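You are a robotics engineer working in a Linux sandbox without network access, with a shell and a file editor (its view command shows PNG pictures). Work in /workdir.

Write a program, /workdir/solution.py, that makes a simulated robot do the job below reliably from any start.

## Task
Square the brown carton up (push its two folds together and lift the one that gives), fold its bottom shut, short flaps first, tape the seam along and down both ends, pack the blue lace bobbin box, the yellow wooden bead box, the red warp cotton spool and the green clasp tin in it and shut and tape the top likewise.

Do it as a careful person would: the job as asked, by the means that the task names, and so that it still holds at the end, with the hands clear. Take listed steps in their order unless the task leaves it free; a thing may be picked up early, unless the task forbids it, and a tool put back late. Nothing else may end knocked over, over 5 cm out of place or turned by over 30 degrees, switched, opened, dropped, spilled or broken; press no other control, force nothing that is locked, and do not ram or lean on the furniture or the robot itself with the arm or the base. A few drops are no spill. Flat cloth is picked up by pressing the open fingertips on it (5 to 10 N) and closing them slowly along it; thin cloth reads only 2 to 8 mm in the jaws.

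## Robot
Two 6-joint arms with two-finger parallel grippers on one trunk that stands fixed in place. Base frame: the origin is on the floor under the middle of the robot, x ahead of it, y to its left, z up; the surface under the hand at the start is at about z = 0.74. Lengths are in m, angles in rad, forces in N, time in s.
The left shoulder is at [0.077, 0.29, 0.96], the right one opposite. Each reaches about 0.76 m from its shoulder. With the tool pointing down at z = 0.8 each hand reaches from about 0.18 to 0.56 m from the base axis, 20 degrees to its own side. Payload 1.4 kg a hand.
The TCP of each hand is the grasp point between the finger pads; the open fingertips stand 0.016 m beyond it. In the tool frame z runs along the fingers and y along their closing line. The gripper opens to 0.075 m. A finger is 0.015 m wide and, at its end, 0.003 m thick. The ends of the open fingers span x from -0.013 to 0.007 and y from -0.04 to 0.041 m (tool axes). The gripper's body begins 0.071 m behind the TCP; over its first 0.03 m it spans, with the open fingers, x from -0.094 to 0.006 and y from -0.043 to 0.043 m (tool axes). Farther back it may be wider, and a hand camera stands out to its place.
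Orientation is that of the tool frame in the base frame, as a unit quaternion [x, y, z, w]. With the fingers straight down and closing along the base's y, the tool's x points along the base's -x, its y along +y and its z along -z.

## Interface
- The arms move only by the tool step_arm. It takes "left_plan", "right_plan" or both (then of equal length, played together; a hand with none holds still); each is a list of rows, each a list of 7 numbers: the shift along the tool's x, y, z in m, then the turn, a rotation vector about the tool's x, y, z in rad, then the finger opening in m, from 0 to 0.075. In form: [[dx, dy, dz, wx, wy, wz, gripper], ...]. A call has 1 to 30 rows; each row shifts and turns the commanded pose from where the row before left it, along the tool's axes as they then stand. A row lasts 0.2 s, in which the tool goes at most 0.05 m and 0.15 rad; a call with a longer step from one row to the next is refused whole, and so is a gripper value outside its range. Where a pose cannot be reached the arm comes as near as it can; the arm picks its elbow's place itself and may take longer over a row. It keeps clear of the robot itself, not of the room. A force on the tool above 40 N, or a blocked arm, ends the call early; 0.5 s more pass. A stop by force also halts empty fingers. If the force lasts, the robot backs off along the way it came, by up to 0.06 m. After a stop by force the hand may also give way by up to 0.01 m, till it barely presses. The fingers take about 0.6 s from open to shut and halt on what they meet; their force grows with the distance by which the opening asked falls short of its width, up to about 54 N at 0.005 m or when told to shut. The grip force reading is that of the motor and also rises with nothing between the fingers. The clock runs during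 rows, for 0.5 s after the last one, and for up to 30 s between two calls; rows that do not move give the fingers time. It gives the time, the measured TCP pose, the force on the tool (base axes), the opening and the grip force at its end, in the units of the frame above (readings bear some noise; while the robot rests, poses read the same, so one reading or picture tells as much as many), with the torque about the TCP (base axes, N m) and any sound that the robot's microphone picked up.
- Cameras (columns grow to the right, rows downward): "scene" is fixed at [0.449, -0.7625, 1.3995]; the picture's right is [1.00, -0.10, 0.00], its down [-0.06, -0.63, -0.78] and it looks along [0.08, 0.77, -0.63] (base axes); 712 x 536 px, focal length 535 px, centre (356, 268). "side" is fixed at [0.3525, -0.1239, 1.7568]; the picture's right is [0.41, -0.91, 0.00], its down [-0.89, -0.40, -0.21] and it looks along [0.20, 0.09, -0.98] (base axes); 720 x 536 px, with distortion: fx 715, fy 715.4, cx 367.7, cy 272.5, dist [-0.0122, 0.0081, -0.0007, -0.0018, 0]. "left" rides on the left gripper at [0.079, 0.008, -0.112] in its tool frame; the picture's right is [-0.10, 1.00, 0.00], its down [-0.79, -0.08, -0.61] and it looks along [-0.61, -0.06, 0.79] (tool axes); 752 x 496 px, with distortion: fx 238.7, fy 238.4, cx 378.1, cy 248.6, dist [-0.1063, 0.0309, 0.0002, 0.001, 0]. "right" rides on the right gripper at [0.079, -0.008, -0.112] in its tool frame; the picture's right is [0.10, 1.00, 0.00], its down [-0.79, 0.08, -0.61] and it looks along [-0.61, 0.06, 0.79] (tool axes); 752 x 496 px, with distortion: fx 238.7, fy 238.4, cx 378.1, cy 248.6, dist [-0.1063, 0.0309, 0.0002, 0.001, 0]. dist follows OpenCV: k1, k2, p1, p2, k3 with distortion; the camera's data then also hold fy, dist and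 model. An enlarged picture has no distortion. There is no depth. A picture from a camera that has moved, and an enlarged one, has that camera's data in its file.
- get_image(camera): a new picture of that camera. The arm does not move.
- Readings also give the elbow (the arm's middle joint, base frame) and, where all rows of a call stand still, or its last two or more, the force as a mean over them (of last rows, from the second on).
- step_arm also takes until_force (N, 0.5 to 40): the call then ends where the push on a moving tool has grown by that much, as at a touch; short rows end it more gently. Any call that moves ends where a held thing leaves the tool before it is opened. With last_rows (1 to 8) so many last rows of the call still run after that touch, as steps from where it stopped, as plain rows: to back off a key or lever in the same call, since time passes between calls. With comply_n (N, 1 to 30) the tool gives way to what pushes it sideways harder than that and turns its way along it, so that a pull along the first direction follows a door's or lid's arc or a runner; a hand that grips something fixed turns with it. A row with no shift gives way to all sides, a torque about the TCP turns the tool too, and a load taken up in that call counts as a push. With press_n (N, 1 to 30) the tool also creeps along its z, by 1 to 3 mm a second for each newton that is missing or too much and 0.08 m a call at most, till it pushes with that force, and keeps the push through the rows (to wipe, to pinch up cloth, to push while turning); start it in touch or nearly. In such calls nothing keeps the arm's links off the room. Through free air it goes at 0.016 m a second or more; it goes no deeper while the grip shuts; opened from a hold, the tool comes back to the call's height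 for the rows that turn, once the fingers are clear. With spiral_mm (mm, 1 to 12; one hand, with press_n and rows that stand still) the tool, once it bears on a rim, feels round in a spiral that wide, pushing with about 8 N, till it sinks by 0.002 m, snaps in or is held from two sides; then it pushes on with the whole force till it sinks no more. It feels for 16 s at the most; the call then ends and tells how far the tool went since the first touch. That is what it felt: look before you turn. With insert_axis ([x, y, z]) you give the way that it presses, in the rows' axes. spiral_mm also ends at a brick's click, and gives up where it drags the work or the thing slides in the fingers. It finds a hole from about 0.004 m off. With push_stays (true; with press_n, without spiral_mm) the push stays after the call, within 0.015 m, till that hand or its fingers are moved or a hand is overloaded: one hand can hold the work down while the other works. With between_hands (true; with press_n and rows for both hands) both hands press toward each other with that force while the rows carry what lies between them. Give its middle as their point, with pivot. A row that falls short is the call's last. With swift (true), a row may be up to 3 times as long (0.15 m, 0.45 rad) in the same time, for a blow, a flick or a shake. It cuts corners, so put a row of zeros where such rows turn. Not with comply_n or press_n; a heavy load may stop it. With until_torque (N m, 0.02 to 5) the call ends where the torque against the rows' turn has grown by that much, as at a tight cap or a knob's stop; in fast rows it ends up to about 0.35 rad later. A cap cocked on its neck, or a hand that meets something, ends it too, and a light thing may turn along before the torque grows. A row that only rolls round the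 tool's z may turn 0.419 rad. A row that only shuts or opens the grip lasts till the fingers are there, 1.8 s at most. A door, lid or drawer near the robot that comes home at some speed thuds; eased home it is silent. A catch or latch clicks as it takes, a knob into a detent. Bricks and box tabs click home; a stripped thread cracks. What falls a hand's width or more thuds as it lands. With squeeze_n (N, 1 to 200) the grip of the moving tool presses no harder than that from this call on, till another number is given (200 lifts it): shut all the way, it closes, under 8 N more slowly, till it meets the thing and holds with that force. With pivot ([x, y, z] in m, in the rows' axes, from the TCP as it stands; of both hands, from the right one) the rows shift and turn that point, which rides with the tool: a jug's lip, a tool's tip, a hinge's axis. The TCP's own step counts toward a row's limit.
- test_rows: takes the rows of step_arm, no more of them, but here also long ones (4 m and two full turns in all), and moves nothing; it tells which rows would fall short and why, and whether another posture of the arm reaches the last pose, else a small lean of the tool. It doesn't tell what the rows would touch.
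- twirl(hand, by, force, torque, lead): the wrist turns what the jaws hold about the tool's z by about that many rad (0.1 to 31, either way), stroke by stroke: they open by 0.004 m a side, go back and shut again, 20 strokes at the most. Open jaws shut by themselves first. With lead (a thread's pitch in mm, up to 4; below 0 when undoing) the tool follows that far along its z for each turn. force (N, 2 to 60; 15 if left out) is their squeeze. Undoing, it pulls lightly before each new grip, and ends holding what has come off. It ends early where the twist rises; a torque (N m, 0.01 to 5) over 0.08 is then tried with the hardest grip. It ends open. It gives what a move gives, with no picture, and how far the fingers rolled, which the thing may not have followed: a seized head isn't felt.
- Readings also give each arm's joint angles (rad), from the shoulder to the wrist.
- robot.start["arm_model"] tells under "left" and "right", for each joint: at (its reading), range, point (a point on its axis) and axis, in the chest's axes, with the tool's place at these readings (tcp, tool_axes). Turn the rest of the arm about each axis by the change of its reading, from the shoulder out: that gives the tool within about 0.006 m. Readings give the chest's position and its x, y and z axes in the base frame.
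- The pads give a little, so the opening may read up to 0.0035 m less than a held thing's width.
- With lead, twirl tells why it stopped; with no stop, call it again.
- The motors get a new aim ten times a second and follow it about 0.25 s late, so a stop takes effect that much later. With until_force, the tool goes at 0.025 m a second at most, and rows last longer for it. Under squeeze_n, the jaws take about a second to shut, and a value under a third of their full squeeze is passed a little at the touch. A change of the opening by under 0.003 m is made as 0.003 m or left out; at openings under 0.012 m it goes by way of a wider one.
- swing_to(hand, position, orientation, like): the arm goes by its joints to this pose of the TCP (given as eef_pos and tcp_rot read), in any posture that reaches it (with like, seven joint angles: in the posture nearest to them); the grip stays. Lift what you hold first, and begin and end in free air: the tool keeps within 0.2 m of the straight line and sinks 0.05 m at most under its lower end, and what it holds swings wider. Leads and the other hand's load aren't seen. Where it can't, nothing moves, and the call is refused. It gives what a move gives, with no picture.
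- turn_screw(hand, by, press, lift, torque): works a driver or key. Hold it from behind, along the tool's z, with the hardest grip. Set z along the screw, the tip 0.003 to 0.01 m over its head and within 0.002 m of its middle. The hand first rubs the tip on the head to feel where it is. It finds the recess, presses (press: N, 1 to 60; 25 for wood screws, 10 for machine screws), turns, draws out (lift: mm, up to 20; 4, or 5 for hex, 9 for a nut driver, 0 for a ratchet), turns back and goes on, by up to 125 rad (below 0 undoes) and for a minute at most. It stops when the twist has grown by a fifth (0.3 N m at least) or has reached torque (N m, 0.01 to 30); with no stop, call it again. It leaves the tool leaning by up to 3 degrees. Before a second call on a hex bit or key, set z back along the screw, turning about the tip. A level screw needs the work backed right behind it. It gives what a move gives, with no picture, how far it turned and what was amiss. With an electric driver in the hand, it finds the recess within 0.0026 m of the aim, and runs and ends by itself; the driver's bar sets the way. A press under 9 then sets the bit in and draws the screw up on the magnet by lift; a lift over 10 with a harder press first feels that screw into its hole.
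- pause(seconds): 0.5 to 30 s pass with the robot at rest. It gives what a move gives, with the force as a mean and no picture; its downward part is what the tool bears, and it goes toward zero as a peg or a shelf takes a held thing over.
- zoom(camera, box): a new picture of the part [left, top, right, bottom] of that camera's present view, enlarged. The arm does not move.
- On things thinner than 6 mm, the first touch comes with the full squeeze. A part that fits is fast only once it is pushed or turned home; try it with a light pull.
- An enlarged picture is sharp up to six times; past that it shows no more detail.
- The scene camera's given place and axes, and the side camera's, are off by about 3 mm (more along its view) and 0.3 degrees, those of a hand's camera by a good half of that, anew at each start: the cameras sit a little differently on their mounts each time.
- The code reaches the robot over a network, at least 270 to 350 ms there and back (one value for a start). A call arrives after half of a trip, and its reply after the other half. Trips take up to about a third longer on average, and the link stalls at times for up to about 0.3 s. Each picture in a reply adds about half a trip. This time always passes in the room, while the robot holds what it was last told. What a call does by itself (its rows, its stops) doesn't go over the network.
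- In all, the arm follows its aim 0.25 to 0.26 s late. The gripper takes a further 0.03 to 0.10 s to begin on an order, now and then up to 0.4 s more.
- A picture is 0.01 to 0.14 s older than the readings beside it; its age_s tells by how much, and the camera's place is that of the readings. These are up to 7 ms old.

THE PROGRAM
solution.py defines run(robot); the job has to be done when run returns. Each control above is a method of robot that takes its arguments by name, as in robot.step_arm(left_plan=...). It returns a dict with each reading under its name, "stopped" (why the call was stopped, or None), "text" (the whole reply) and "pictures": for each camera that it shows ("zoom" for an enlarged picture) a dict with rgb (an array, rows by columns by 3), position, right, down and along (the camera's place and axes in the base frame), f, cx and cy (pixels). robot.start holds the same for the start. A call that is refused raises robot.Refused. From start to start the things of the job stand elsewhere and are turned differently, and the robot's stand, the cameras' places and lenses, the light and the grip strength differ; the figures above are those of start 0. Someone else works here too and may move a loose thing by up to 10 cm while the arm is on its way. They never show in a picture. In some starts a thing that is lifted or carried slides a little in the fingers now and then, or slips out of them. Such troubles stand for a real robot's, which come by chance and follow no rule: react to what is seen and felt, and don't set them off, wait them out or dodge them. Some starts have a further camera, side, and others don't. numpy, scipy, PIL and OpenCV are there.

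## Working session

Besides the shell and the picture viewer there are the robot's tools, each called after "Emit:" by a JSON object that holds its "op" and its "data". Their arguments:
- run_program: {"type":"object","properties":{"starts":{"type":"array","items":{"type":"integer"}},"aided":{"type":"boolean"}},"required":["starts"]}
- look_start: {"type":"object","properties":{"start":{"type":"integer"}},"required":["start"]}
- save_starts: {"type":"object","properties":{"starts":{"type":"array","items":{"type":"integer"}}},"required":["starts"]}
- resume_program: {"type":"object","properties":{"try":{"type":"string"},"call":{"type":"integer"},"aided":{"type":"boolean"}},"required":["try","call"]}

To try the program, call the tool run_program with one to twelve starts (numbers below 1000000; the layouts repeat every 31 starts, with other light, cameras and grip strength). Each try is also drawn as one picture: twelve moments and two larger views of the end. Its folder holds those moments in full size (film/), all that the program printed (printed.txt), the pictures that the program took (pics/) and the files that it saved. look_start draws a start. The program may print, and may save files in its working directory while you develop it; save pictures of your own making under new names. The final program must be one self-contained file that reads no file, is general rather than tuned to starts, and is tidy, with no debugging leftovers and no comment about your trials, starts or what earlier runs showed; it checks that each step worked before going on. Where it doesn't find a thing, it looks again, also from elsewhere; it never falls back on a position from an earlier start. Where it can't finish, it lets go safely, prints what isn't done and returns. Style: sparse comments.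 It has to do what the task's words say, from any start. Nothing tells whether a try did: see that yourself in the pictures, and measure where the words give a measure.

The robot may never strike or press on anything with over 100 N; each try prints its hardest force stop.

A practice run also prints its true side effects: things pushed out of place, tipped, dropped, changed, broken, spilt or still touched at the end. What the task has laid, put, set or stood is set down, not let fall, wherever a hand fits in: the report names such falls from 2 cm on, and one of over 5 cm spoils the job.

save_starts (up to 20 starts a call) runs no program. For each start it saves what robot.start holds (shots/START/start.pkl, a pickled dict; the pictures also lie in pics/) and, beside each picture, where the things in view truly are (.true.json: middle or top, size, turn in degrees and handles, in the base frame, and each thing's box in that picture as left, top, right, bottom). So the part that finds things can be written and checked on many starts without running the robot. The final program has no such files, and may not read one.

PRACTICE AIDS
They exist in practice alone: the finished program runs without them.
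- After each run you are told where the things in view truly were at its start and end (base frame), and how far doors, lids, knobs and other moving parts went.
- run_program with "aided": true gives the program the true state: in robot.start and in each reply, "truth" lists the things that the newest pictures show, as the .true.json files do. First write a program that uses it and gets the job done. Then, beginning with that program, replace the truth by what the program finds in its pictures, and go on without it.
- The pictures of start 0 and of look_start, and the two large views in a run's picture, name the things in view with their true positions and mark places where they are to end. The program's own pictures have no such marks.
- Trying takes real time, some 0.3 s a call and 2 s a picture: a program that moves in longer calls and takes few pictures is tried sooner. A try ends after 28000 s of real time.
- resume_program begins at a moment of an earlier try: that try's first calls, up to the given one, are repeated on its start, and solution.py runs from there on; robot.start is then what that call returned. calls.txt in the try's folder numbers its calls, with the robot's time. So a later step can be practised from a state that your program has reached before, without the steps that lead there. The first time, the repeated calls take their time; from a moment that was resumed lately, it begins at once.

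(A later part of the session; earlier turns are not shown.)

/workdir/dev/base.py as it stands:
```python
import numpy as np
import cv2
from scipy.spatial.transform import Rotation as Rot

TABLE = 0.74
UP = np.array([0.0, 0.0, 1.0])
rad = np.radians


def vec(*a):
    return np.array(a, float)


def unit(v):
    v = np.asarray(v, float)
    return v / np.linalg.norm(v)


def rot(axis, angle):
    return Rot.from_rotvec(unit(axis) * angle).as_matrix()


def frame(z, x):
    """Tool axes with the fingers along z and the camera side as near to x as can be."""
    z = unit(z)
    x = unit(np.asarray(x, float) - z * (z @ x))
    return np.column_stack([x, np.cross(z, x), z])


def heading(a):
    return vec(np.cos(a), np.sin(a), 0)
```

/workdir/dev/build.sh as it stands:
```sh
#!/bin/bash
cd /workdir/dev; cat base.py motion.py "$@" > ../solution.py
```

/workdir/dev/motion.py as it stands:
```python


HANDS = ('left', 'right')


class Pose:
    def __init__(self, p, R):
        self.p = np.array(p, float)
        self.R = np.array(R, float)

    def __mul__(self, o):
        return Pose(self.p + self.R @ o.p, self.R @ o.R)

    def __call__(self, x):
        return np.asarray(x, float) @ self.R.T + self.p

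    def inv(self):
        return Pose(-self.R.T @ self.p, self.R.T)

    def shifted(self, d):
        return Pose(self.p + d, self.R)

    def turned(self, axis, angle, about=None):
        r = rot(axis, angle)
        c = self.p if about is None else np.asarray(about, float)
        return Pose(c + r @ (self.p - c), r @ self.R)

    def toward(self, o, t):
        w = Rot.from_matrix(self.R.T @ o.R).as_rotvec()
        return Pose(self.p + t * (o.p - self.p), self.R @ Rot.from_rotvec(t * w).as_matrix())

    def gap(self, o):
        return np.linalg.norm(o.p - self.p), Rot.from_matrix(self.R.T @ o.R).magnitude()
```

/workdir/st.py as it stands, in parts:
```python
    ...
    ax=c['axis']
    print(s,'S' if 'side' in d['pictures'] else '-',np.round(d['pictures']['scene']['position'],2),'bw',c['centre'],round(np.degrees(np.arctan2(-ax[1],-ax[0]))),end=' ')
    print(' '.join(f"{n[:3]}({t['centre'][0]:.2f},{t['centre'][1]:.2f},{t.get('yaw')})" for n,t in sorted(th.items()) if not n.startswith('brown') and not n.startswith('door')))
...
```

Emit:
{"op": "run_program", "data": {"starts": [29]}}

```text
start 29: the program ran to its end; ended at 23 s after 18 calls; force stops 0; side effects: none; picture: runs/005_start29/film.png
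truly, at the start (base frame, m): brown carton middle [0.438, -0.043, 0.741], turned 15.0 degrees; blue lace bobbin box middle [0.343, 0.195, 0.754], turned -113.0 degrees; brown carton inside top [0.449, -0.086, 0.813], turned 15.0 degrees; yellow wooden bead box middle [0.448, 0.241, 0.758], turned 31.0 degrees; red warp cotton spool middle [0.564, 0.251, 0.761], turned -72.0 degrees; green clasp tin middle [0.417, 0.348, 0.757], turned 96.0 degrees; brown carton left wall middle [0.409, -0.051, 0.747], turned to 2.0 degrees (shut 90.0, open 0.0); brown carton left bottom flap middle [0.43, -0.13, 0.747], turned to 0.0 degrees (shut 90.0, open 0.0); brown carton left top flap middle [0.388, 0.029, 0.747], turned to 0.0 degrees (shut 90.0, open 0.0); brown carton front bottom flap middle [0.46, -0.126, 0.741], turned to 0.0 degrees (shut 90.0, open 0.0); brown carton front top flap middle [0.416, 0.04, 0.741], turned to 0.0 degrees (shut 90.0, open 0.0); brown carton back wall middle [0.573, -0.007, 0.75], turned to 178.0 degrees (shut 90.0, open 0.0); brown carton back bottom flap middle [0.595, -0.089, 0.75], turned to 0.0 degrees (shut 90.0, open 0.0); brown carton back top flap middle [0.551, 0.076, 0.75], turned to 0.0 degrees (shut 90.0, open 0.0); door lever middle [0.139, 0.572, 1.021], turned to -0.0 degrees (shut 0.0, open 40.0); red tape gun middle [0.537, -0.378, 0.769], turned 11.0 degrees
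truly, at the end (base frame, m): brown carton middle [0.438, -0.043, 0.741], turned 15.0 degrees; blue lace bobbin box middle [0.343, 0.195, 0.754], turned -113.0 degrees; brown carton inside top [0.449, -0.086, 0.813], turned 15.0 degrees; yellow wooden bead box middle [0.448, 0.241, 0.758], turned 31.0 degrees; red warp cotton spool middle [0.564, 0.251, 0.761], turned -72.0 degrees; green clasp tin middle [0.417, 0.348, 0.757], turned 96.0 degrees; red tape gun middle [0.537, -0.378, 0.769], turned 11.0 degrees; brown carton left top flap middle [0.388, 0.029, 0.747], turned to 0.0 degrees (shut 90.0, open 0.0); brown carton front top flap middle [0.416, 0.04, 0.741], turned to 0.0 degrees (shut 90.0, open 0.0); brown carton back top flap middle [0.551, 0.076, 0.75], turned to 0.0 degrees (shut 90.0, open 0.0); brown carton left wall middle [0.409, -0.051, 0.747], turned to 2.0 degrees (shut 90.0, open 0.0); door lever middle [0.139, 0.572, 1.021], turned to -0.0 degrees (shut 0.0, open 40.0); brown carton back wall middle [0.573, -0.007, 0.75], turned to 178.0 degrees (shut 90.0, open 0.0); brown carton left bottom flap middle [0.43, -0.13, 0.747], turned to 0.0 degrees (shut 90.0, open 0.0); brown carton front bottom flap middle [0.46, -0.126, 0.741], turned to 0.0 degrees (shut 90.0, open 0.0); carton leaflet middle [0.818, -0.184, 0.873], turned -91.0 degrees
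truly, parts that move: brown carton left wall turns from 90 (shut) to 0 (open) degrees: 2 at the start, 2 to 2 on the way, 2 at the end; brown carton left bottom flap turns from 90 (shut) to 0 (open) degrees: 0 at the start, 0 to 0 on the way, 0 at the end; brown carton left top flap turns from 90 (shut) to 0 (open) degrees: 0 at the start, 0 to 0 on the way, 0 at the end; brown carton front bottom flap turns from 90 (shut) to 0 (open) degrees: 0 at the start, 0 to 0 on the way, 0 at the end; brown carton front top flap turns from 90 (shut) to 0 (open) degrees: 0 at the start, 0 to 0 on the way, 0 at the end; brown carton back wall turns from 90 (shut) to 0 (open) degrees: 178 at the start, 178 to 178 on the way, 178 at the end; brown carton back bottom flap turns from 90 (shut) to 0 (open) degrees: 0 at the start, 0 to 0 on the way, 0 at the end; brown carton back top flap turns from 90 (shut) to 0 (open) degrees: 0 at the start, 0 to 0 on the way, 0 at the end
right t 3.5 err [0.0003 0.001  0.0019] [-0.006 -0.008 -0.004] [-4.7, -0.2, -1.5] None
right t 4.5 err [0.0007 0.0007 0.0016] [-0.006 -0.008 -0.004] [-4.5, -0.7, -2.2] None
right t 5.6 err [0.0007 0.0007 0.0016] [-0.006 -0.008 -0.004] [-4.3, -0.1, -1.5] None
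right t 7.4 err [ 0.0018  0.0003 -0.0015] [-0.006  0.002 -0.004] [4.4, 0.6, -0.9] None
right t 8.4 err [ 0.0014  0.0003 -0.0016] [-0.006  0.004 -0.004] [2.4, -0.2, -0.2] None
right t 10.2 err [-0.0005 -0.001   0.0002] [-0.006 -0.006 -0.002] [-5.8, -0.1, -1.5] None
right t 12.1 err [-0.0006  0.0003 -0.0015] [-0.006  0.002  0.   ] [4.2, 0.0, -0.2] None
right t 14.0 err [ 0.0011 -0.0005  0.0007] [-0.006 -0.006  0.   ] [-7.7, 0.1, -1.7] None
right t 16.1 err [-0.0005  0.0015  0.0004] [ 0.0009  0.0018 -0.0039] [7.0, -1.7, -0.1] None
right t 18.8 err [-0.0004 -0.0046  0.0121] [ 0.0424 -0.0277  0.0045] [-3.5, -0.7, 1.7] None
right t 22.0 err [-0.0036 -0.012   0.0027] [ 0.0297 -0.0028 -0.0014] [1.2, -0.5, 0.3] None
```

```bash
cd /workdir; ls runs/005_start29/pics | grep png | tr '\n' ' '; cat > dev/mont.py <<'E'
import sys
from PIL import Image,ImageDraw
def mont(files,cols=3,w=660,out='/tmp/m.png'):
    ims=[Image.open(f).convert('RGB') for f in files]
    h=int(w*0.75); rows=(len(ims)+cols-1)//cols
    W=Image.new('RGB',(cols*w,rows*h))
    for i,(im,f) in enumerate(zip(ims,files)):
        s=min(w/im.width,h/im.height)
        im=im.resize((int(im.width*s),int(im.height*s)),Image.LANCZOS)
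        ImageDraw.Draw(im).text((4,4),f.split('/')[-1][:-4],fill=(255,255,0))
        W.paste(im,((i%cols)*w,(i//cols)*h))
    W.save(out)
if __name__=='__main__':
    mont(sys.argv[3:],int(sys.argv[1]),int(sys.argv[2]))
E
python3 dev/mont.py 3 660 $(ls runs/005_start29/pics/*.png | tail -n +5)
```

```text
000_left.png 000_right.png 000_scene.png 000_side.png 001_zoom.png 002_zoom.png 014_right.png 015_zoom.png 018_right.png 020_scene.png 021_side.png 
```

View /tmp/m.png

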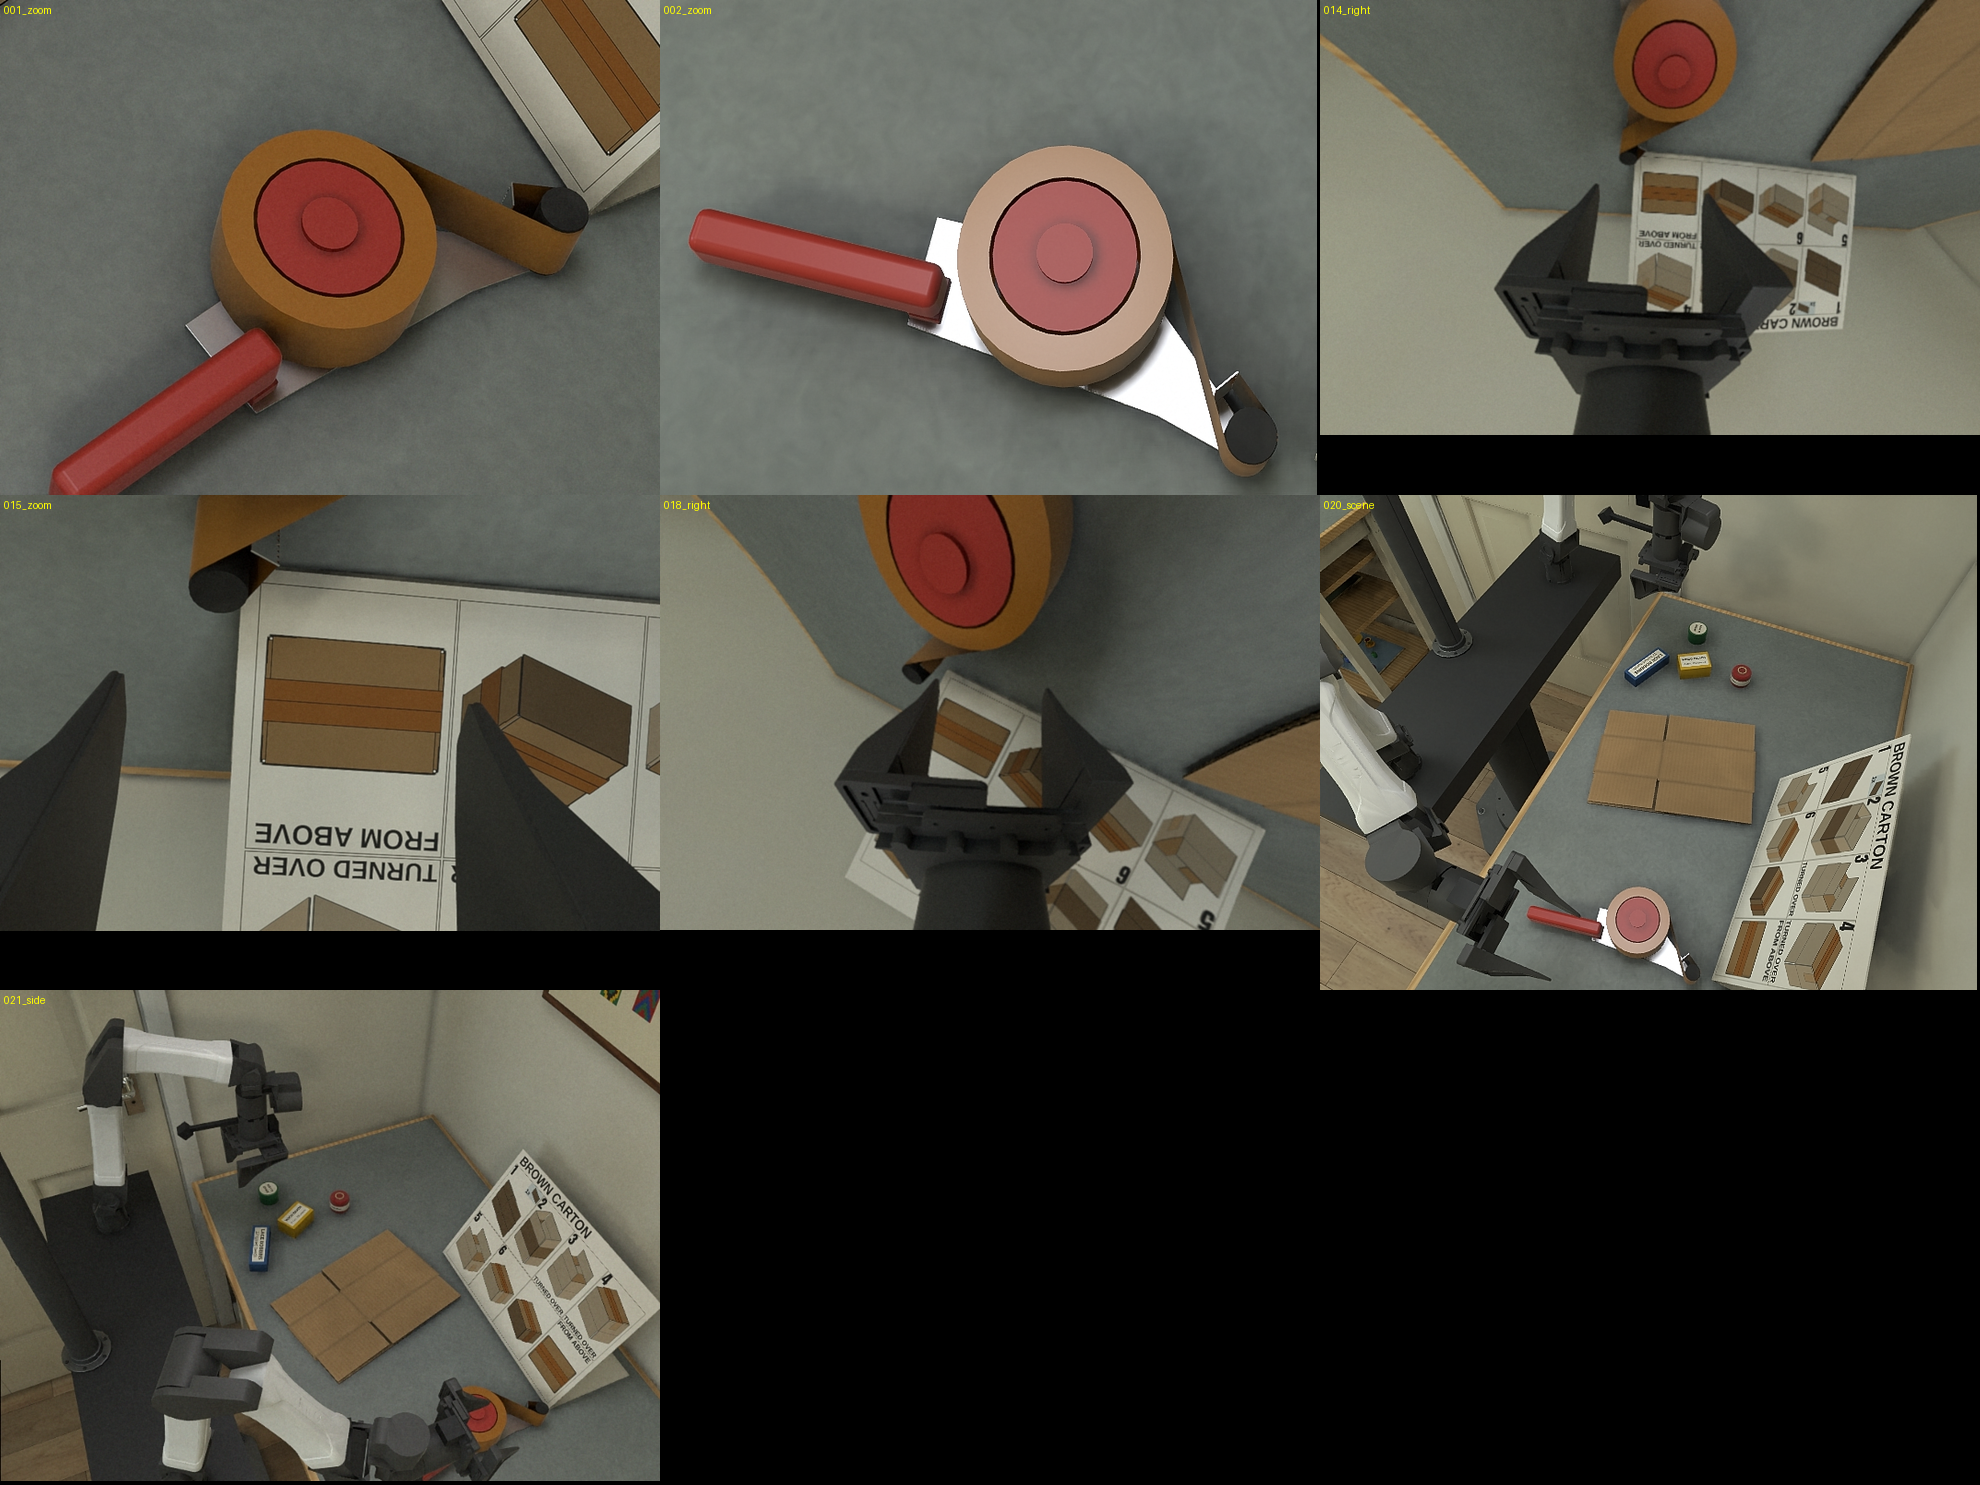

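```bash
cd /workdir; cat > dev/camx.py <<'E'
import numpy as np,cv2,json
from PIL import Image
def load(path):
    c=json.load(open(path[:-4]+'.json')); c['rgb']=np.array(Image.open(path).convert('RGB')); return c
def proj(c,P):
    P=np.asarray(P,float)-np.array(c['position']); A=np.array([c['right'],c['down'],c['along']])
    q=P@A.T; x=q[...,0]/q[...,2]; y=q[...,1]/q[...,2]
    if 'dist' in c:
        k1,k2,p1,p2,k3=c['dist']; r=x*x+y*y; g=1+k1*r+k2*r*r+k3*r**3
        x,y=x*g+2*p1*x*y+p2*(r+2*x*x),y*g+p1*(r+2*y*y)+2*p2*x*y
    return np.stack([c['f']*x+c['cx'],c.get('fy',c['f'])*y+c['cy']],-1)
def rect(c,o,u,v,ur,vr,res,grid=0.01):
    U,V=np.meshgrid(np.arange(ur[0],ur[1],res),np.arange(vr[1],vr[0],-res))
    P=np.array(o)+U[...,None]*np.array(u)+V[...,None]*np.array(v)
    m=proj(c,P).astype(np.float32)
    im=cv2.remap(c['rgb'],m[...,0],m[...,1],cv2.INTER_CUBIC)
    ov=im.copy()
    if grid:
        for k in range(int(np.ceil(ur[0]/grid)),int(ur[1]/grid)+1):
            x=int((k*grid-ur[0])/res); cv2.line(ov,(x,0),(x,im.shape[0]),(0,255,255),1)
            if k%2==0: cv2.putText(im,str(round(k*grid*1000)),(x+1,10),0,0.35,(255,255,0))
        for k in range(int(np.ceil(vr[0]/grid)),int(vr[1]/grid)+1):
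            y=int((vr[1]-k*grid)/res); cv2.line(ov,(0,y),(im.shape[1],y),(0,255,255),1)
            if k%2==0: cv2.putText(im,str(round(k*grid*1000)),(0,y),0,0.35,(255,255,0))
        im=cv2.addWeighted(im,0.8,ov,0.2,0)
    return im
E
cd dev; python3 - <<'E'
from camx import *
a=np.radians(11);u=[np.cos(a),np.sin(a),0];v=[-np.sin(a),np.cos(a),0]
c=load('../runs/005_start29/pics/002_zoom.png'); c2=load('../runs/005_start29/pics/001_zoom.png')
ims=[rect(c,[0.537,-0.378,0.795],u,v,(-.17,.17),(-.08,.08),0.00025),rect(c2,[0.537,-0.378,0.795],u,v,(-.17,.17),(-.08,.08),0.00025)]
Image.fromarray(np.vstack(ims)).save('/tmp/m.png')
E
```

```text
(no output)
```

View /tmp/m.png

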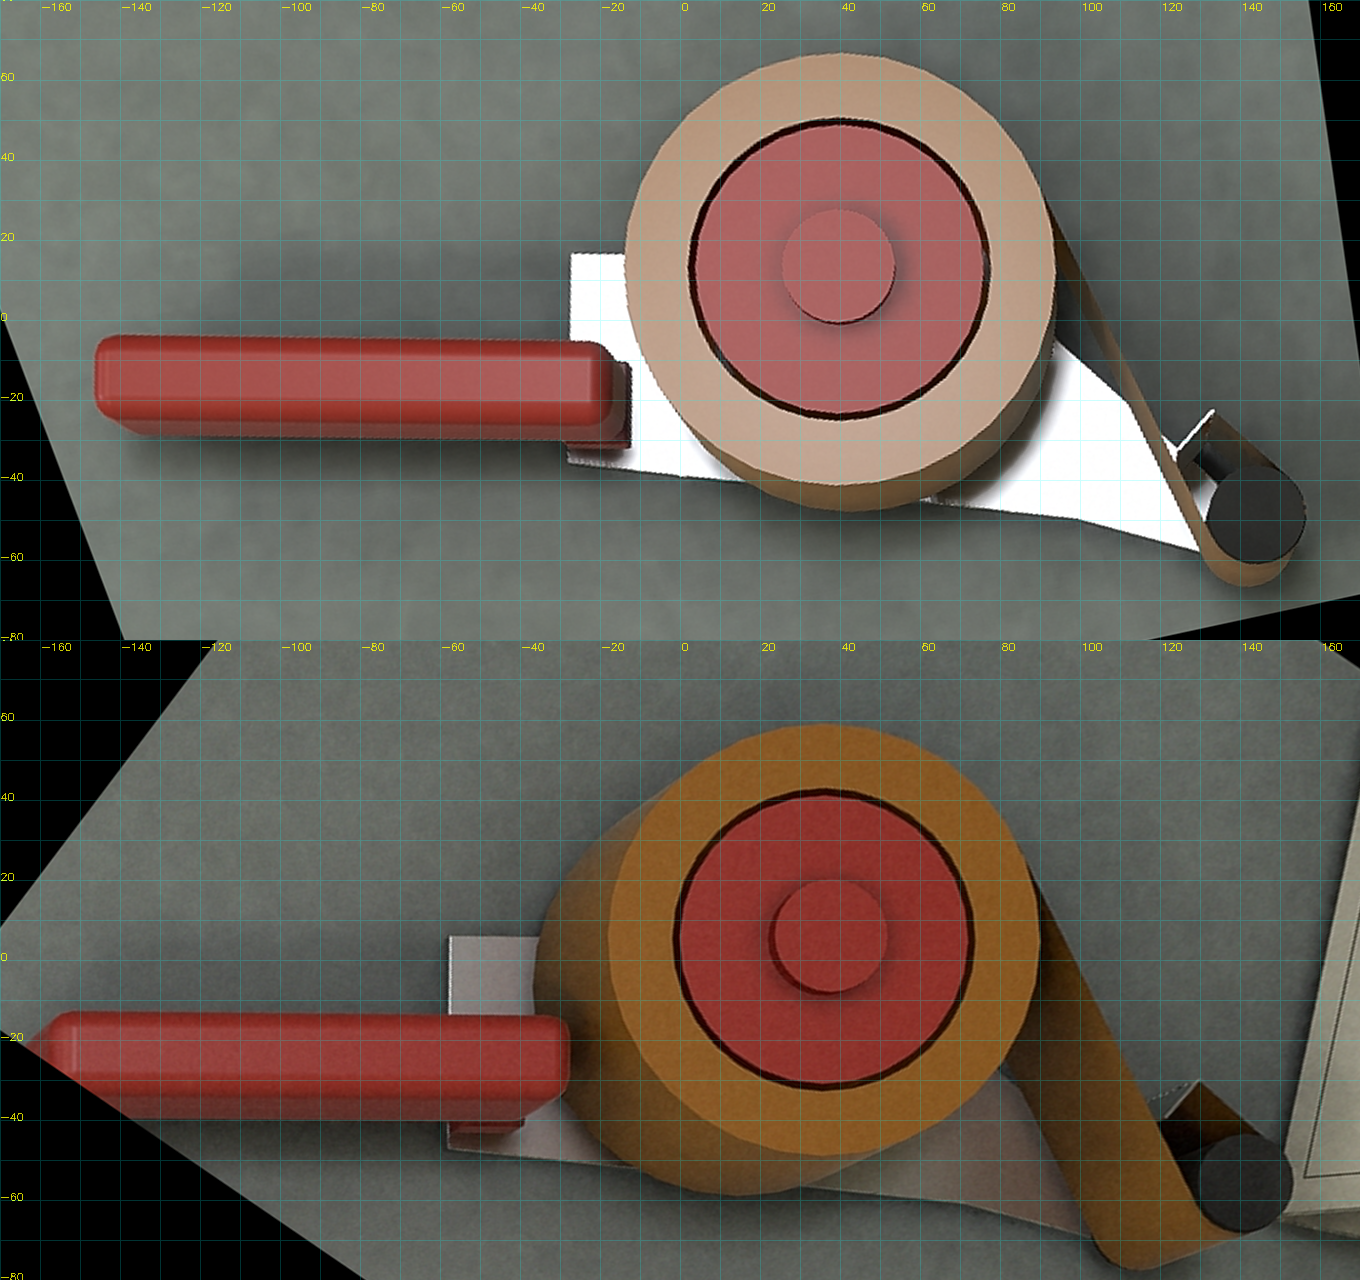

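```bash
cd /workdir/dev; python3 - <<'E'
from camx import *
ims=[]
for s in range(31):
    acc=[]
    for cam in ['side']:
        c=load(f'../shots/{s}/pics/000_{cam}.png')
        im=rect(c,[0,0,0.74],[0,-1,0],[1,0,0],(-.5,.7),(0.1,1.0),0.0036,grid=0)
    for x in np.arange(0.2,1.0,0.1):
        cv2.line(im,(0,int((1-x)/.0036)),(6,int((1-x)/.0036)),(0,255,255))
    for x,y in [(0.3,0),(0.5,0),(0.7,0),(0.5,0.2),(0.5,-0.2),(0.5,-0.4),(0.3,-0.2),(0.7,-0.2)]:
        cv2.circle(im,(int((.5-y)/.0036),int((1-x)/.0036)),2,(0,255,255),-1)
    cv2.putText(im,str(s),(8,16),0,0.6,(255,255,0),2)
    ims.append(im)
ims=ims+[ims[0]*0]*5
Image.fromarray(np.vstack([np.hstack(ims[i:i+6]) for i in range(0,36,6)])).save('/tmp/m.png')
E
```

```text
(no output)
```

View /tmp/m.png

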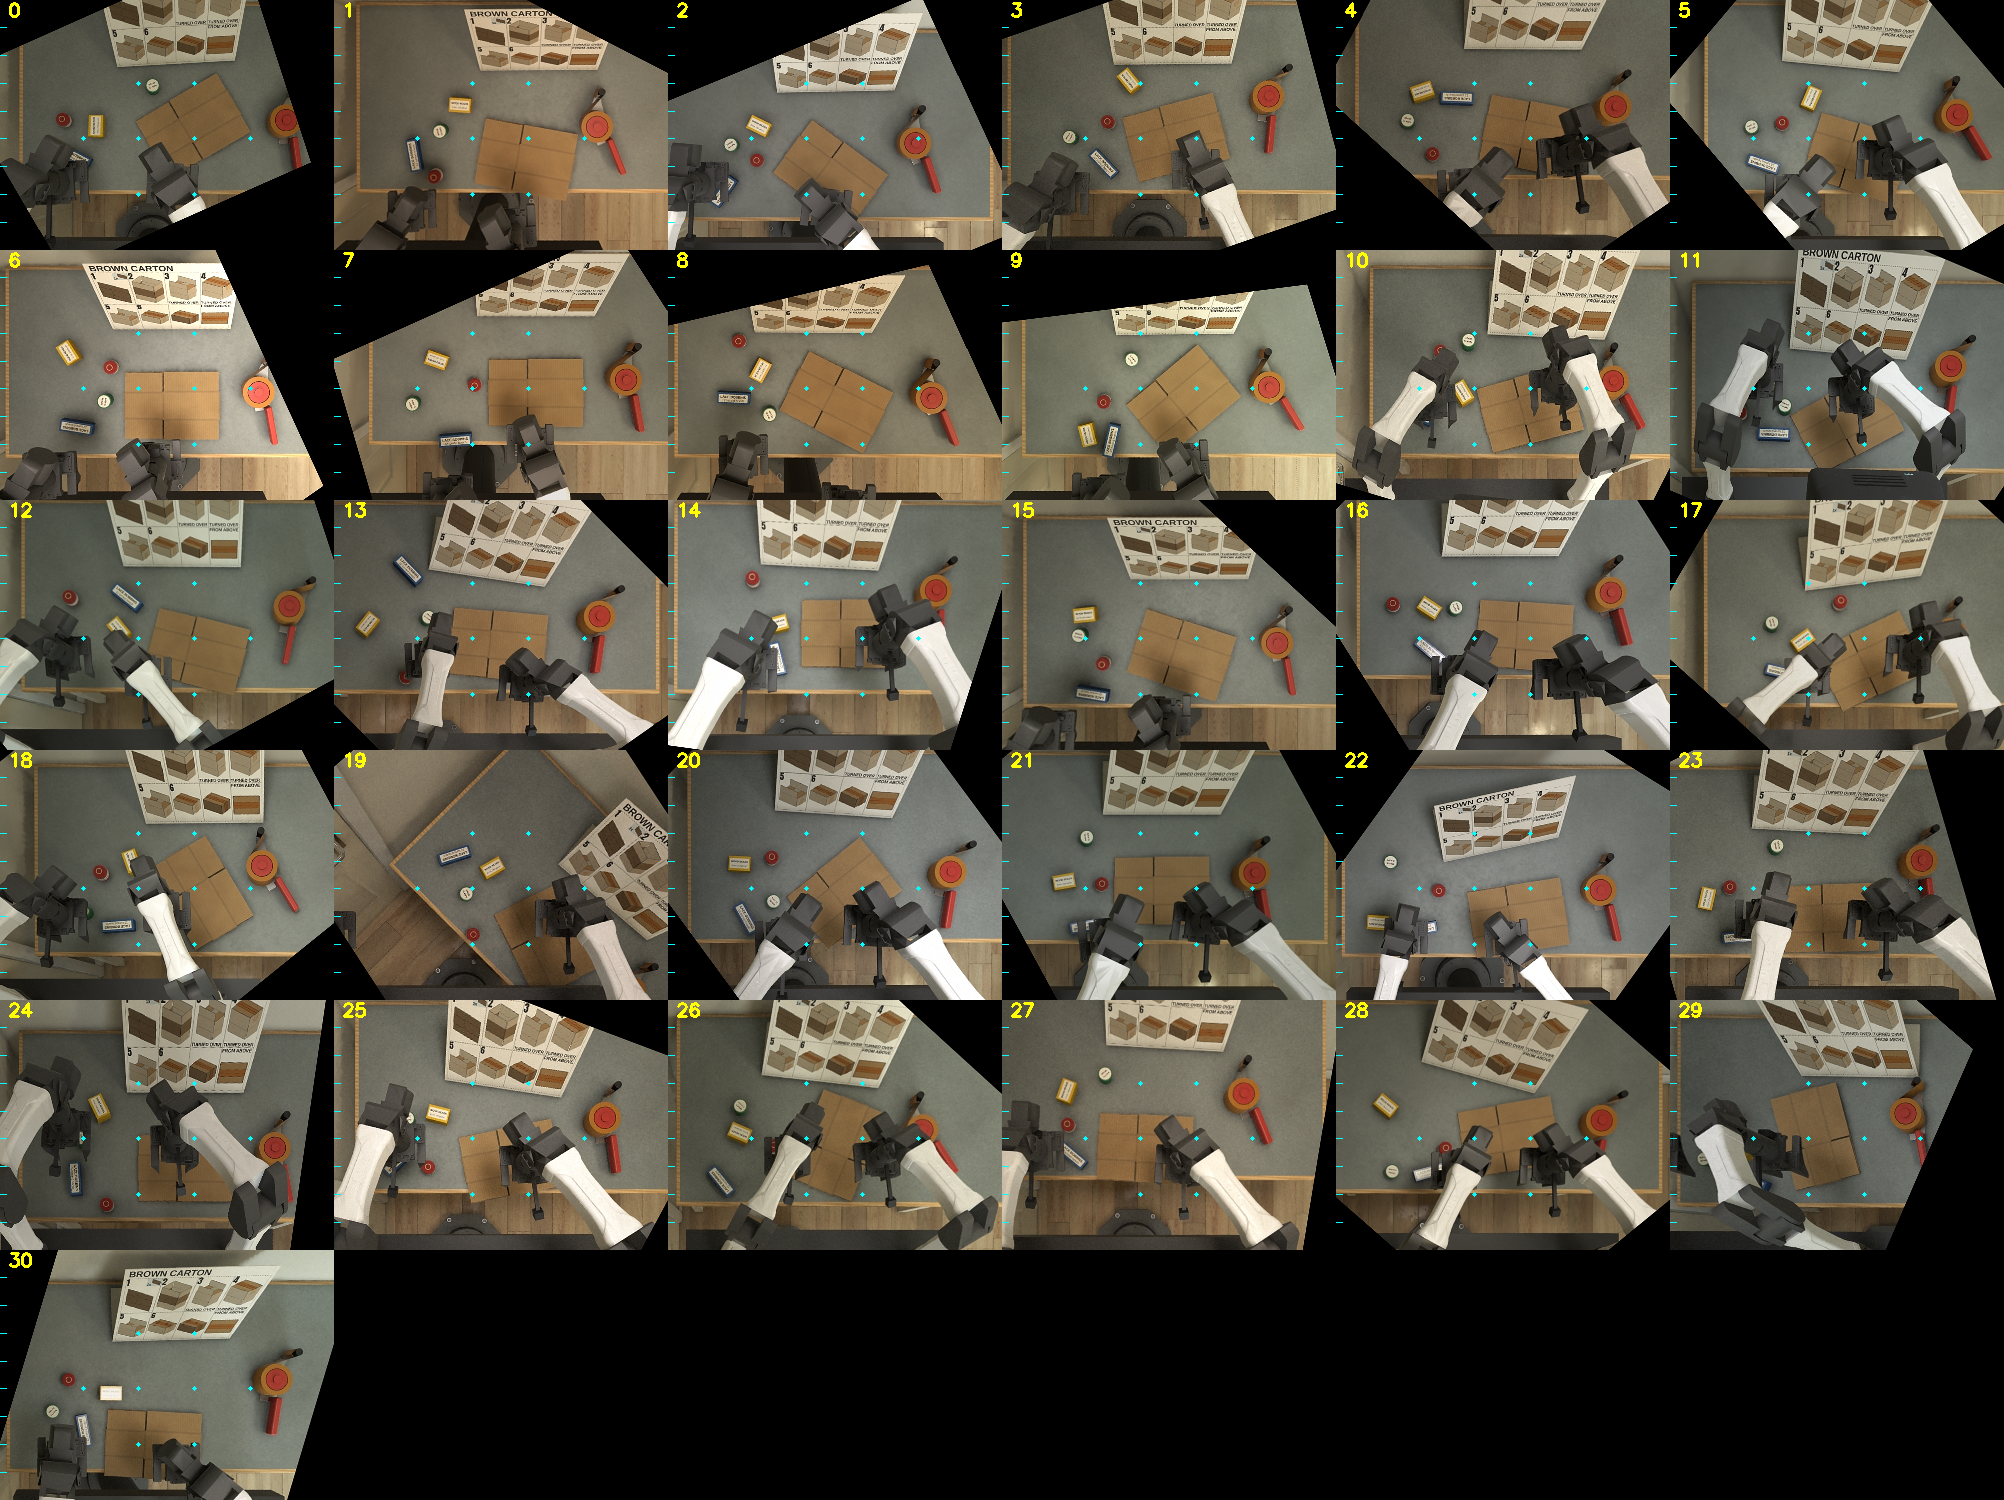

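```bash
cd /workdir/dev; cat > bot0.py <<'E'


np.set_printoptions(precision=4, suppress=True, linewidth=200)
LOG = open('log.txt', 'w')


def log(*a):
    print(*a, file=LOG, flush=True)


class Bot:
    def __init__(self, robot):
        self.robot = robot
        self.state = robot.start
        self.cmd = {h: self.read(h) for h in HANDS}
        self.grip = {h: float(min(0.075, self.state[h + '_opening'])) for h in HANDS}
        for h in HANDS:
            if self.state[h + '_gripper_force'] > 20:
                self.grip[h] = 0.0

    def read(self, h):
        return Pose(self.state[h + '_eef_pos'], Rot.from_quat(self.state[h + '_tcp_rot']).as_matrix())

    def force(self, h):
        return np.array(self.state[h + '_ft_force'])

    def move(self, left=None, right=None, step=0.03, turn=0.13, grip=None, rest=0, **kw):
        ways = {h: ([w] if isinstance(w, Pose) else list(w)) for h, w in zip(HANDS, (left, right)) if w is not None}
        self.grip.update(grip or {})
        for h in grip or {}:
            ways.setdefault(h, [self.cmd[h]])
        count = max(len(w) for w in ways.values())
        track = {h: [self.cmd[h]] for h in ways}
        for k in range(count):
            goal = {h: w[min(k, len(w) - 1)] for h, w in ways.items()}
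            gaps = [track[h][-1].gap(goal[h]) for h in ways]
            n = int(max(1, *(np.ceil(max(d / step, a / turn) - 1e-6) for d, a in gaps)))
            for h in ways:
                a = track[h][-1]
                track[h] += [a.toward(goal[h], (i + 1) / n) for i in range(n)]
        for h in ways:
            track[h] += [track[h][-1]] * rest
        total = len(next(iter(track.values()))) - 1
        for i in range(0, total, 30):
            plans = {}
            for h, t in track.items():
                t = t[i:i + 31]
                steps = [a.inv() * b for a, b in zip(t, t[1:])]
                plans[h + '_plan'] = [[*map(float, s.p), *map(float, Rot.from_matrix(s.R).as_rotvec()), float(self.grip[h])] for s in steps]
                self.cmd[h] = t[-1]
            self.state = self.robot.step_arm(**plans, **kw)
            extra = [l for l in self.state['text'].split('\n') if not l.startswith(('time', 'left_', 'right_', 'chest')) and 'joints allow' not in l]
            for h in ways:
                m = self.read(h)
                log(f"t{self.state['time']:.1f}", h[0], m.p, 'e', np.round((m.p - self.cmd[h].p) * 1000, 1),
                    np.round(np.degrees(Rot.from_matrix(m.R @ self.cmd[h].R.T).as_rotvec()), 1), 'F', self.force(h), 'o', self.state[h + '_opening'], extra or '')
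            if self.state['stopped']:
                for h in ways:
                    self.cmd[h] = self.read(h)
                return self.state['stopped']
        return None

    def look(self, cam='scene'):
        r = self.robot.get_image(camera=cam)
        self.truth = r.get('truth')
        return r['pictures'][cam]


def things(r):
    t = r['truth']
    t = t['things'] if isinstance(t, dict) else t
    return {x['name']: x for x in t}


def show(bot, cam='scene'):
    r = bot.robot.get_image(camera=cam)
    th = things(r)
    log('   TRUTH', {n.replace('brown carton ', '').replace(' flap', ''): t['now'] for n, t in th.items() if 'now' in t and 'carton' in n},
        [(t['centre'], t['yaw'], t['tilt']) for n, t in th.items() if n in ('brown carton', 'red tape gun')])
    return th
E
cat > exp2.py <<'E'


def run(robot):
    b = Bot(robot)
    th = things(robot.start)
    c = th['brown carton back wall']
    ax = -np.array(c['axis']); v = unit([ax[0], ax[1], 0]); u = np.cross(v, UP)
    o = vec(*c['centre'][:2], TABLE) - 0.14 * u
    def tip(p, R): return Pose(p - 0.016 * R[:, 2], R)
    RL = frame(-UP + np.tan(rad(30)) * u, -v)
    RR = frame(-UP - np.tan(rad(45)) * u, -v)
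    pl = o - 0.112 * u; pr = o + 0.26 * u
    b.move(tip(pl + 0.1 * UP, RL), tip(pr + 0.1 * UP, RR), grip={'left': 0, 'right': 0})
    b.move(tip(pl + 0.02 * UP, RL), tip(pr + 0.02 * UP, RR))
    show(b)
    for z in (0.01, 0.005, 0.0, -0.004, -0.008):
        b.move(tip(pl + z * UP, RL), tip(pr + z * UP, RR), rest=2)
    robot.zoom(camera='scene', box=[100, 200, 420, 440])
    robot.get_image(camera='left'); robot.get_image(camera='right')
E
./build.sh bot0.py exp2.py
```

```text
(no output)
```

Emit:
{"op": "run_program", "data": {"starts": [27], "aided": true}}

```text
start 27: the program ran to its end; ended at 13 s after 11 calls; force stops 0; side effects: none; picture: runs/006_start27/film.png
truly, at the start (base frame, m): blue lace bobbin box middle [0.439, 0.243, 0.754], turned -130.0 degrees; brown carton inside top [0.425, 0.058, 0.813], turned -93.0 degrees; yellow wooden bead box middle [0.662, 0.261, 0.758], turned -20.0 degrees; red warp cotton spool middle [0.544, 0.256, 0.761], turned 105.0 degrees; green clasp tin middle [0.721, 0.126, 0.757], turned -51.0 degrees; brown carton back bottom flap middle [0.376, -0.08, 0.75], turned to 0.0 degrees (shut 90.0, open 0.0); brown carton right bottom flap middle [0.378, -0.11, 0.744], turned to -0.0 degrees (shut 90.0, open 0.0); brown carton back wall middle [0.462, -0.084, 0.75], turned to 178.0 degrees (shut 90.0, open 0.0); brown carton right wall middle [0.46, -0.115, 0.744], turned to 2.0 degrees (shut 90.0, open 0.0); brown carton front bottom flap middle [0.384, 0.06, 0.741], turned to 0.0 degrees (shut 90.0, open 0.0); brown carton left bottom flap middle [0.389, 0.09, 0.747], turned to 0.0 degrees (shut 90.0, open 0.0); brown carton back top flap middle [0.547, -0.089, 0.75], turned to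 0.0 degrees (shut 90.0, open 0.0); brown carton left wall middle [0.471, 0.085, 0.747], turned to 2.0 degrees (shut 90.0, open 0.0); brown carton right top flap middle [0.542, -0.119, 0.744], turned to -0.0 degrees (shut 90.0, open 0.0); brown carton front top flap middle [0.554, 0.051, 0.741], turned to 0.0 degrees (shut 90.0, open 0.0); brown carton left top flap middle [0.553, 0.081, 0.747], turned to 0.0 degrees (shut 90.0, open 0.0)
truly, at the end (base frame, m): brown carton middle [0.469, 0.055, 0.741], turned -93.0 degrees; blue lace bobbin box middle [0.439, 0.243, 0.754], turned -130.0 degrees; brown carton inside top [0.425, 0.058, 0.813], turned -93.0 degrees; yellow wooden bead box middle [0.662, 0.261, 0.758], turned -20.0 degrees; red warp cotton spool middle [0.544, 0.256, 0.761], turned 105.0 degrees; green clasp tin middle [0.721, 0.126, 0.757], turned -51.0 degrees; brown carton left wall middle [0.471, 0.085, 0.747], turned to 2.0 degrees (shut 90.0, open 0.0); brown carton right wall middle [0.46, -0.115, 0.744], turned to 2.0 degrees (shut 90.0, open 0.0); brown carton left bottom flap middle [0.389, 0.09, 0.747], turned to 0.0 degrees (shut 90.0, open 0.0); brown carton left top flap middle [0.553, 0.081, 0.747], turned to 0.0 degrees (shut 90.0, open 0.0); brown carton right top flap middle [0.542, -0.119, 0.744], turned to -0.0 degrees (shut 90.0, open 0.0); brown carton back wall middle [0.462, -0.084, 0.75], turned to 178.0 degrees (shut 90.0, open 0.0); brown carton right bottom flap middle [0.378, -0.11, 0.744], turned to -0.0 degrees (shut 90.0, open 0.0); brown carton front bottom flap middle [0.384, 0.06, 0.741], turned to 0.0 degrees (shut 90.0, open 0.0); brown carton front top flap middle [0.554, 0.051, 0.741], turned to 0.0 degrees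 (shut 90.0, open 0.0); brown carton back top flap middle [0.547, -0.089, 0.75], turned to 0.0 degrees (shut 90.0, open 0.0)
truly, parts that move: brown carton back bottom flap turns from 90 (shut) to 0 (open) degrees: 0 at the start, 0 to 0 on the way, 0 at the end; brown carton right bottom flap turns from 90 (shut) to 0 (open) degrees: -0 at the start, -0 to -0 on the way, -0 at the end; brown carton back wall turns from 90 (shut) to 0 (open) degrees: 178 at the start, 178 to 178 on the way, 178 at the end; brown carton right wall turns from 90 (shut) to 0 (open) degrees: 2 at the start, 2 to 2 on the way, 2 at the end; brown carton front bottom flap turns from 90 (shut) to 0 (open) degrees: 0 at the start, 0 to 0 on the way, 0 at the end; brown carton left bottom flap turns from 90 (shut) to 0 (open) degrees: 0 at the start, 0 to 0 on the way, 0 at the end; brown carton back top flap turns from 90 (shut) to 0 (open) degrees: 0 at the start, 0 to 0 on the way, 0 at the end; brown carton left wall turns from 90 (shut) to 0 (open) degrees: 2 at the start, 2 to 2 on the way, 2 at the end
```

```bash
cd /workdir; cat > last.sh <<'E'
#!/bin/bash
# last.sh cols width [first picture index] : log + montage of the newest run
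d=$(ls -d /workdir/runs/* | tail -1); echo $d; cat $d/log.txt | cut -c1-260 | tail -${4:-60}
python3 /workdir/dev/mont.py ${1:-3} ${2:-500} $(ls $d/pics/*.png | grep -v /000_ | tail -${3:-12})
E
chmod +x last.sh; ./last.sh 2 700
```

```text
/workdir/runs/006_start27
t2.3 l [0.4738 0.1766 0.8552] e [-1.2  0.9  1.3] [0.5 0.3 0.4] F [-6.   0.4  0.3] o 0.0 
t2.3 r [ 0.4544 -0.2163  0.8535] e [-1.  -1.2  2.2] [-0.4 -0.3 -0.4] F [-4.   1.9  0.7] o 0.0 
t3.8 l [0.4764 0.1764 0.7756] e [1.4 0.7 1.7] [ 0.2 -0.2  0.1] F [-1.2 -0.4  1.6] o 0.0 
t3.8 r [ 0.4544 -0.217   0.7718] e [-1.  -1.9  0.5] [-0.3  0.2 -0. ] F [-5.   1.4  2.5] o 0.0 
   TRUTH {'left wall': 2.0, 'left bottom': 0.0, 'left top': 0.0, 'right top': -0.0, 'back wall': 178.0, 'front bottom': 0.0, 'front top': 0.0, 'back top': 0.0, 'back bottom': 0.0} [([0.614, -0.372, 0.769], 22.0, 0)]
t5.8 l [0.4755 0.1766 0.7652] e [0.5 0.9 1.3] [ 0.2 -0.2  0.1] F [-2.   0.9  0.9] o 0.0 
t5.8 r [ 0.4546 -0.2165  0.7614] e [-0.8 -1.4  0.1] [-0.3  0.1 -0.1] F [-0.4 -0.3  1.1] o 0.0 
t7.2 l [0.4747 0.1769 0.7591] e [-0.3  1.2  0.2] [0.2 0.1 0.1] F [ 0.3 -0.4  0. ] o 0.0 
t7.2 r [ 0.4542 -0.2165  0.7564] e [-1.2 -1.4  0.1] [-0.3  0.2 -0. ] F [-1.4  0.9  1.8] o 0.0 
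t8.7 l [0.4749 0.177  0.7556] e [-0.1  1.3  1.7] [ 0.2 -0.1  0. ] F [-3.4 -0.2  0.9] o 0.0 
t8.7 r [ 0.4543 -0.2158  0.751 ] e [-1.1 -0.7 -0.3] [-0.3  0.2  0.1] F [-2.1 -0.1  0.9] o 0.0 
t10.1 l [0.4749 0.1762 0.7523] e [-0.1  0.5  2.4] [ 0.2  0.1 -0. ] F [-2.3  1.4  3.1] o 0.0 
t10.1 r [ 0.4545 -0.2156  0.7475] e [-0.9 -0.5  0.2] [-0.3  0.2  0.1] F [-3.   0.1  2.3] o 0.0 
t11.6 l [0.4748 0.1759 0.7517] e [-0.2  0.2  5.8] [-0.3  0.2  0.1] F [-4.   2.5  6.7] o 0.0 
t11.6 r [ 0.4546 -0.2153  0.7459] e [-0.8 -0.2  2.6] [ 0.1  0.4 -0.1] F [-3.7 -1.8  5.3] o 0.0 
```

View /tmp/m.png

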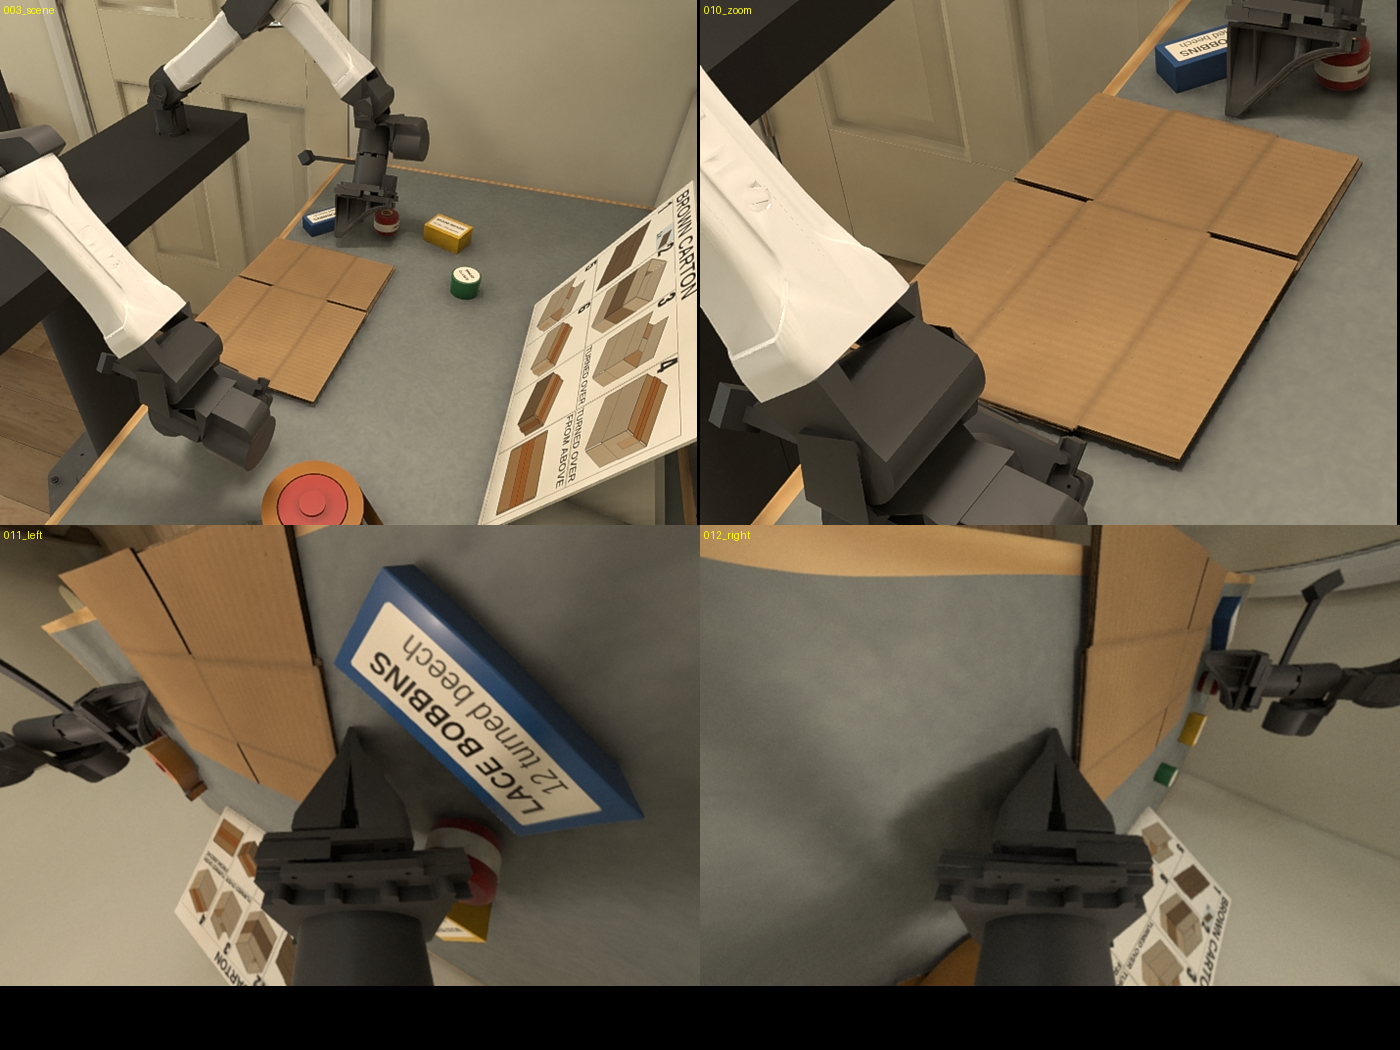

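```bash
cd /workdir/dev; cat > exp2.py <<'E'


def run(robot):
    b = Bot(robot)
    th = things(robot.start)
    c = th['brown carton back wall']
    ax = -np.array(c['axis']); v = unit([ax[0], ax[1], 0]); u = np.cross(v, UP)
    o = vec(*c['centre'][:2], TABLE) - 0.14 * u
    def tip(p, R): return Pose(p - 0.016 * R[:, 2], R)
    RL = frame(-UP + np.tan(rad(30)) * u, -v)
    RR = frame(-UP - np.tan(rad(45)) * u, -v)
    pl = o - 0.112 * u; pr = o + 0.26 * u
    b.move(tip(pl + 0.1 * UP, RL), tip(pr + 0.1 * UP, RR), grip={'left': 0, 'right': 0})
    b.move(tip(pl - 0.003 * UP, RL), tip(pr - 0.005 * UP, RR))
    b.move(tip(pl + 0.008 * u - 0.003 * UP, RL), tip(o + 0.232 * u - 0.005 * UP, RR), step=0.005)
    show(b)
    def arc(a, r=0.128): return tip(o + 0.1 * u + r * (np.cos(rad(a)) * u + np.sin(rad(a)) * UP) + 0.003 * (np.sin(rad(a)) * u - np.cos(rad(a)) * UP), RR)
    for seq in ([5, 10, 15], [22, 30, 38, 45], [55, 65, 75], [85, 92], [100, 108]):
        b.move(right=[arc(a) for a in seq], step=0.01)
        show(b)
    b.move(right=[arc(a) for a in (100, 90, 80, 70, 60)], step=0.01)
    show(b)
    b.move(right=b.cmd['right'].shifted(0.08 * u + 0.05 * UP), step=0.01)
    show(b)
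    robot.pause(seconds=10)
    show(b)
E
./build.sh bot0.py exp2.py
```

```text
(no output)
```

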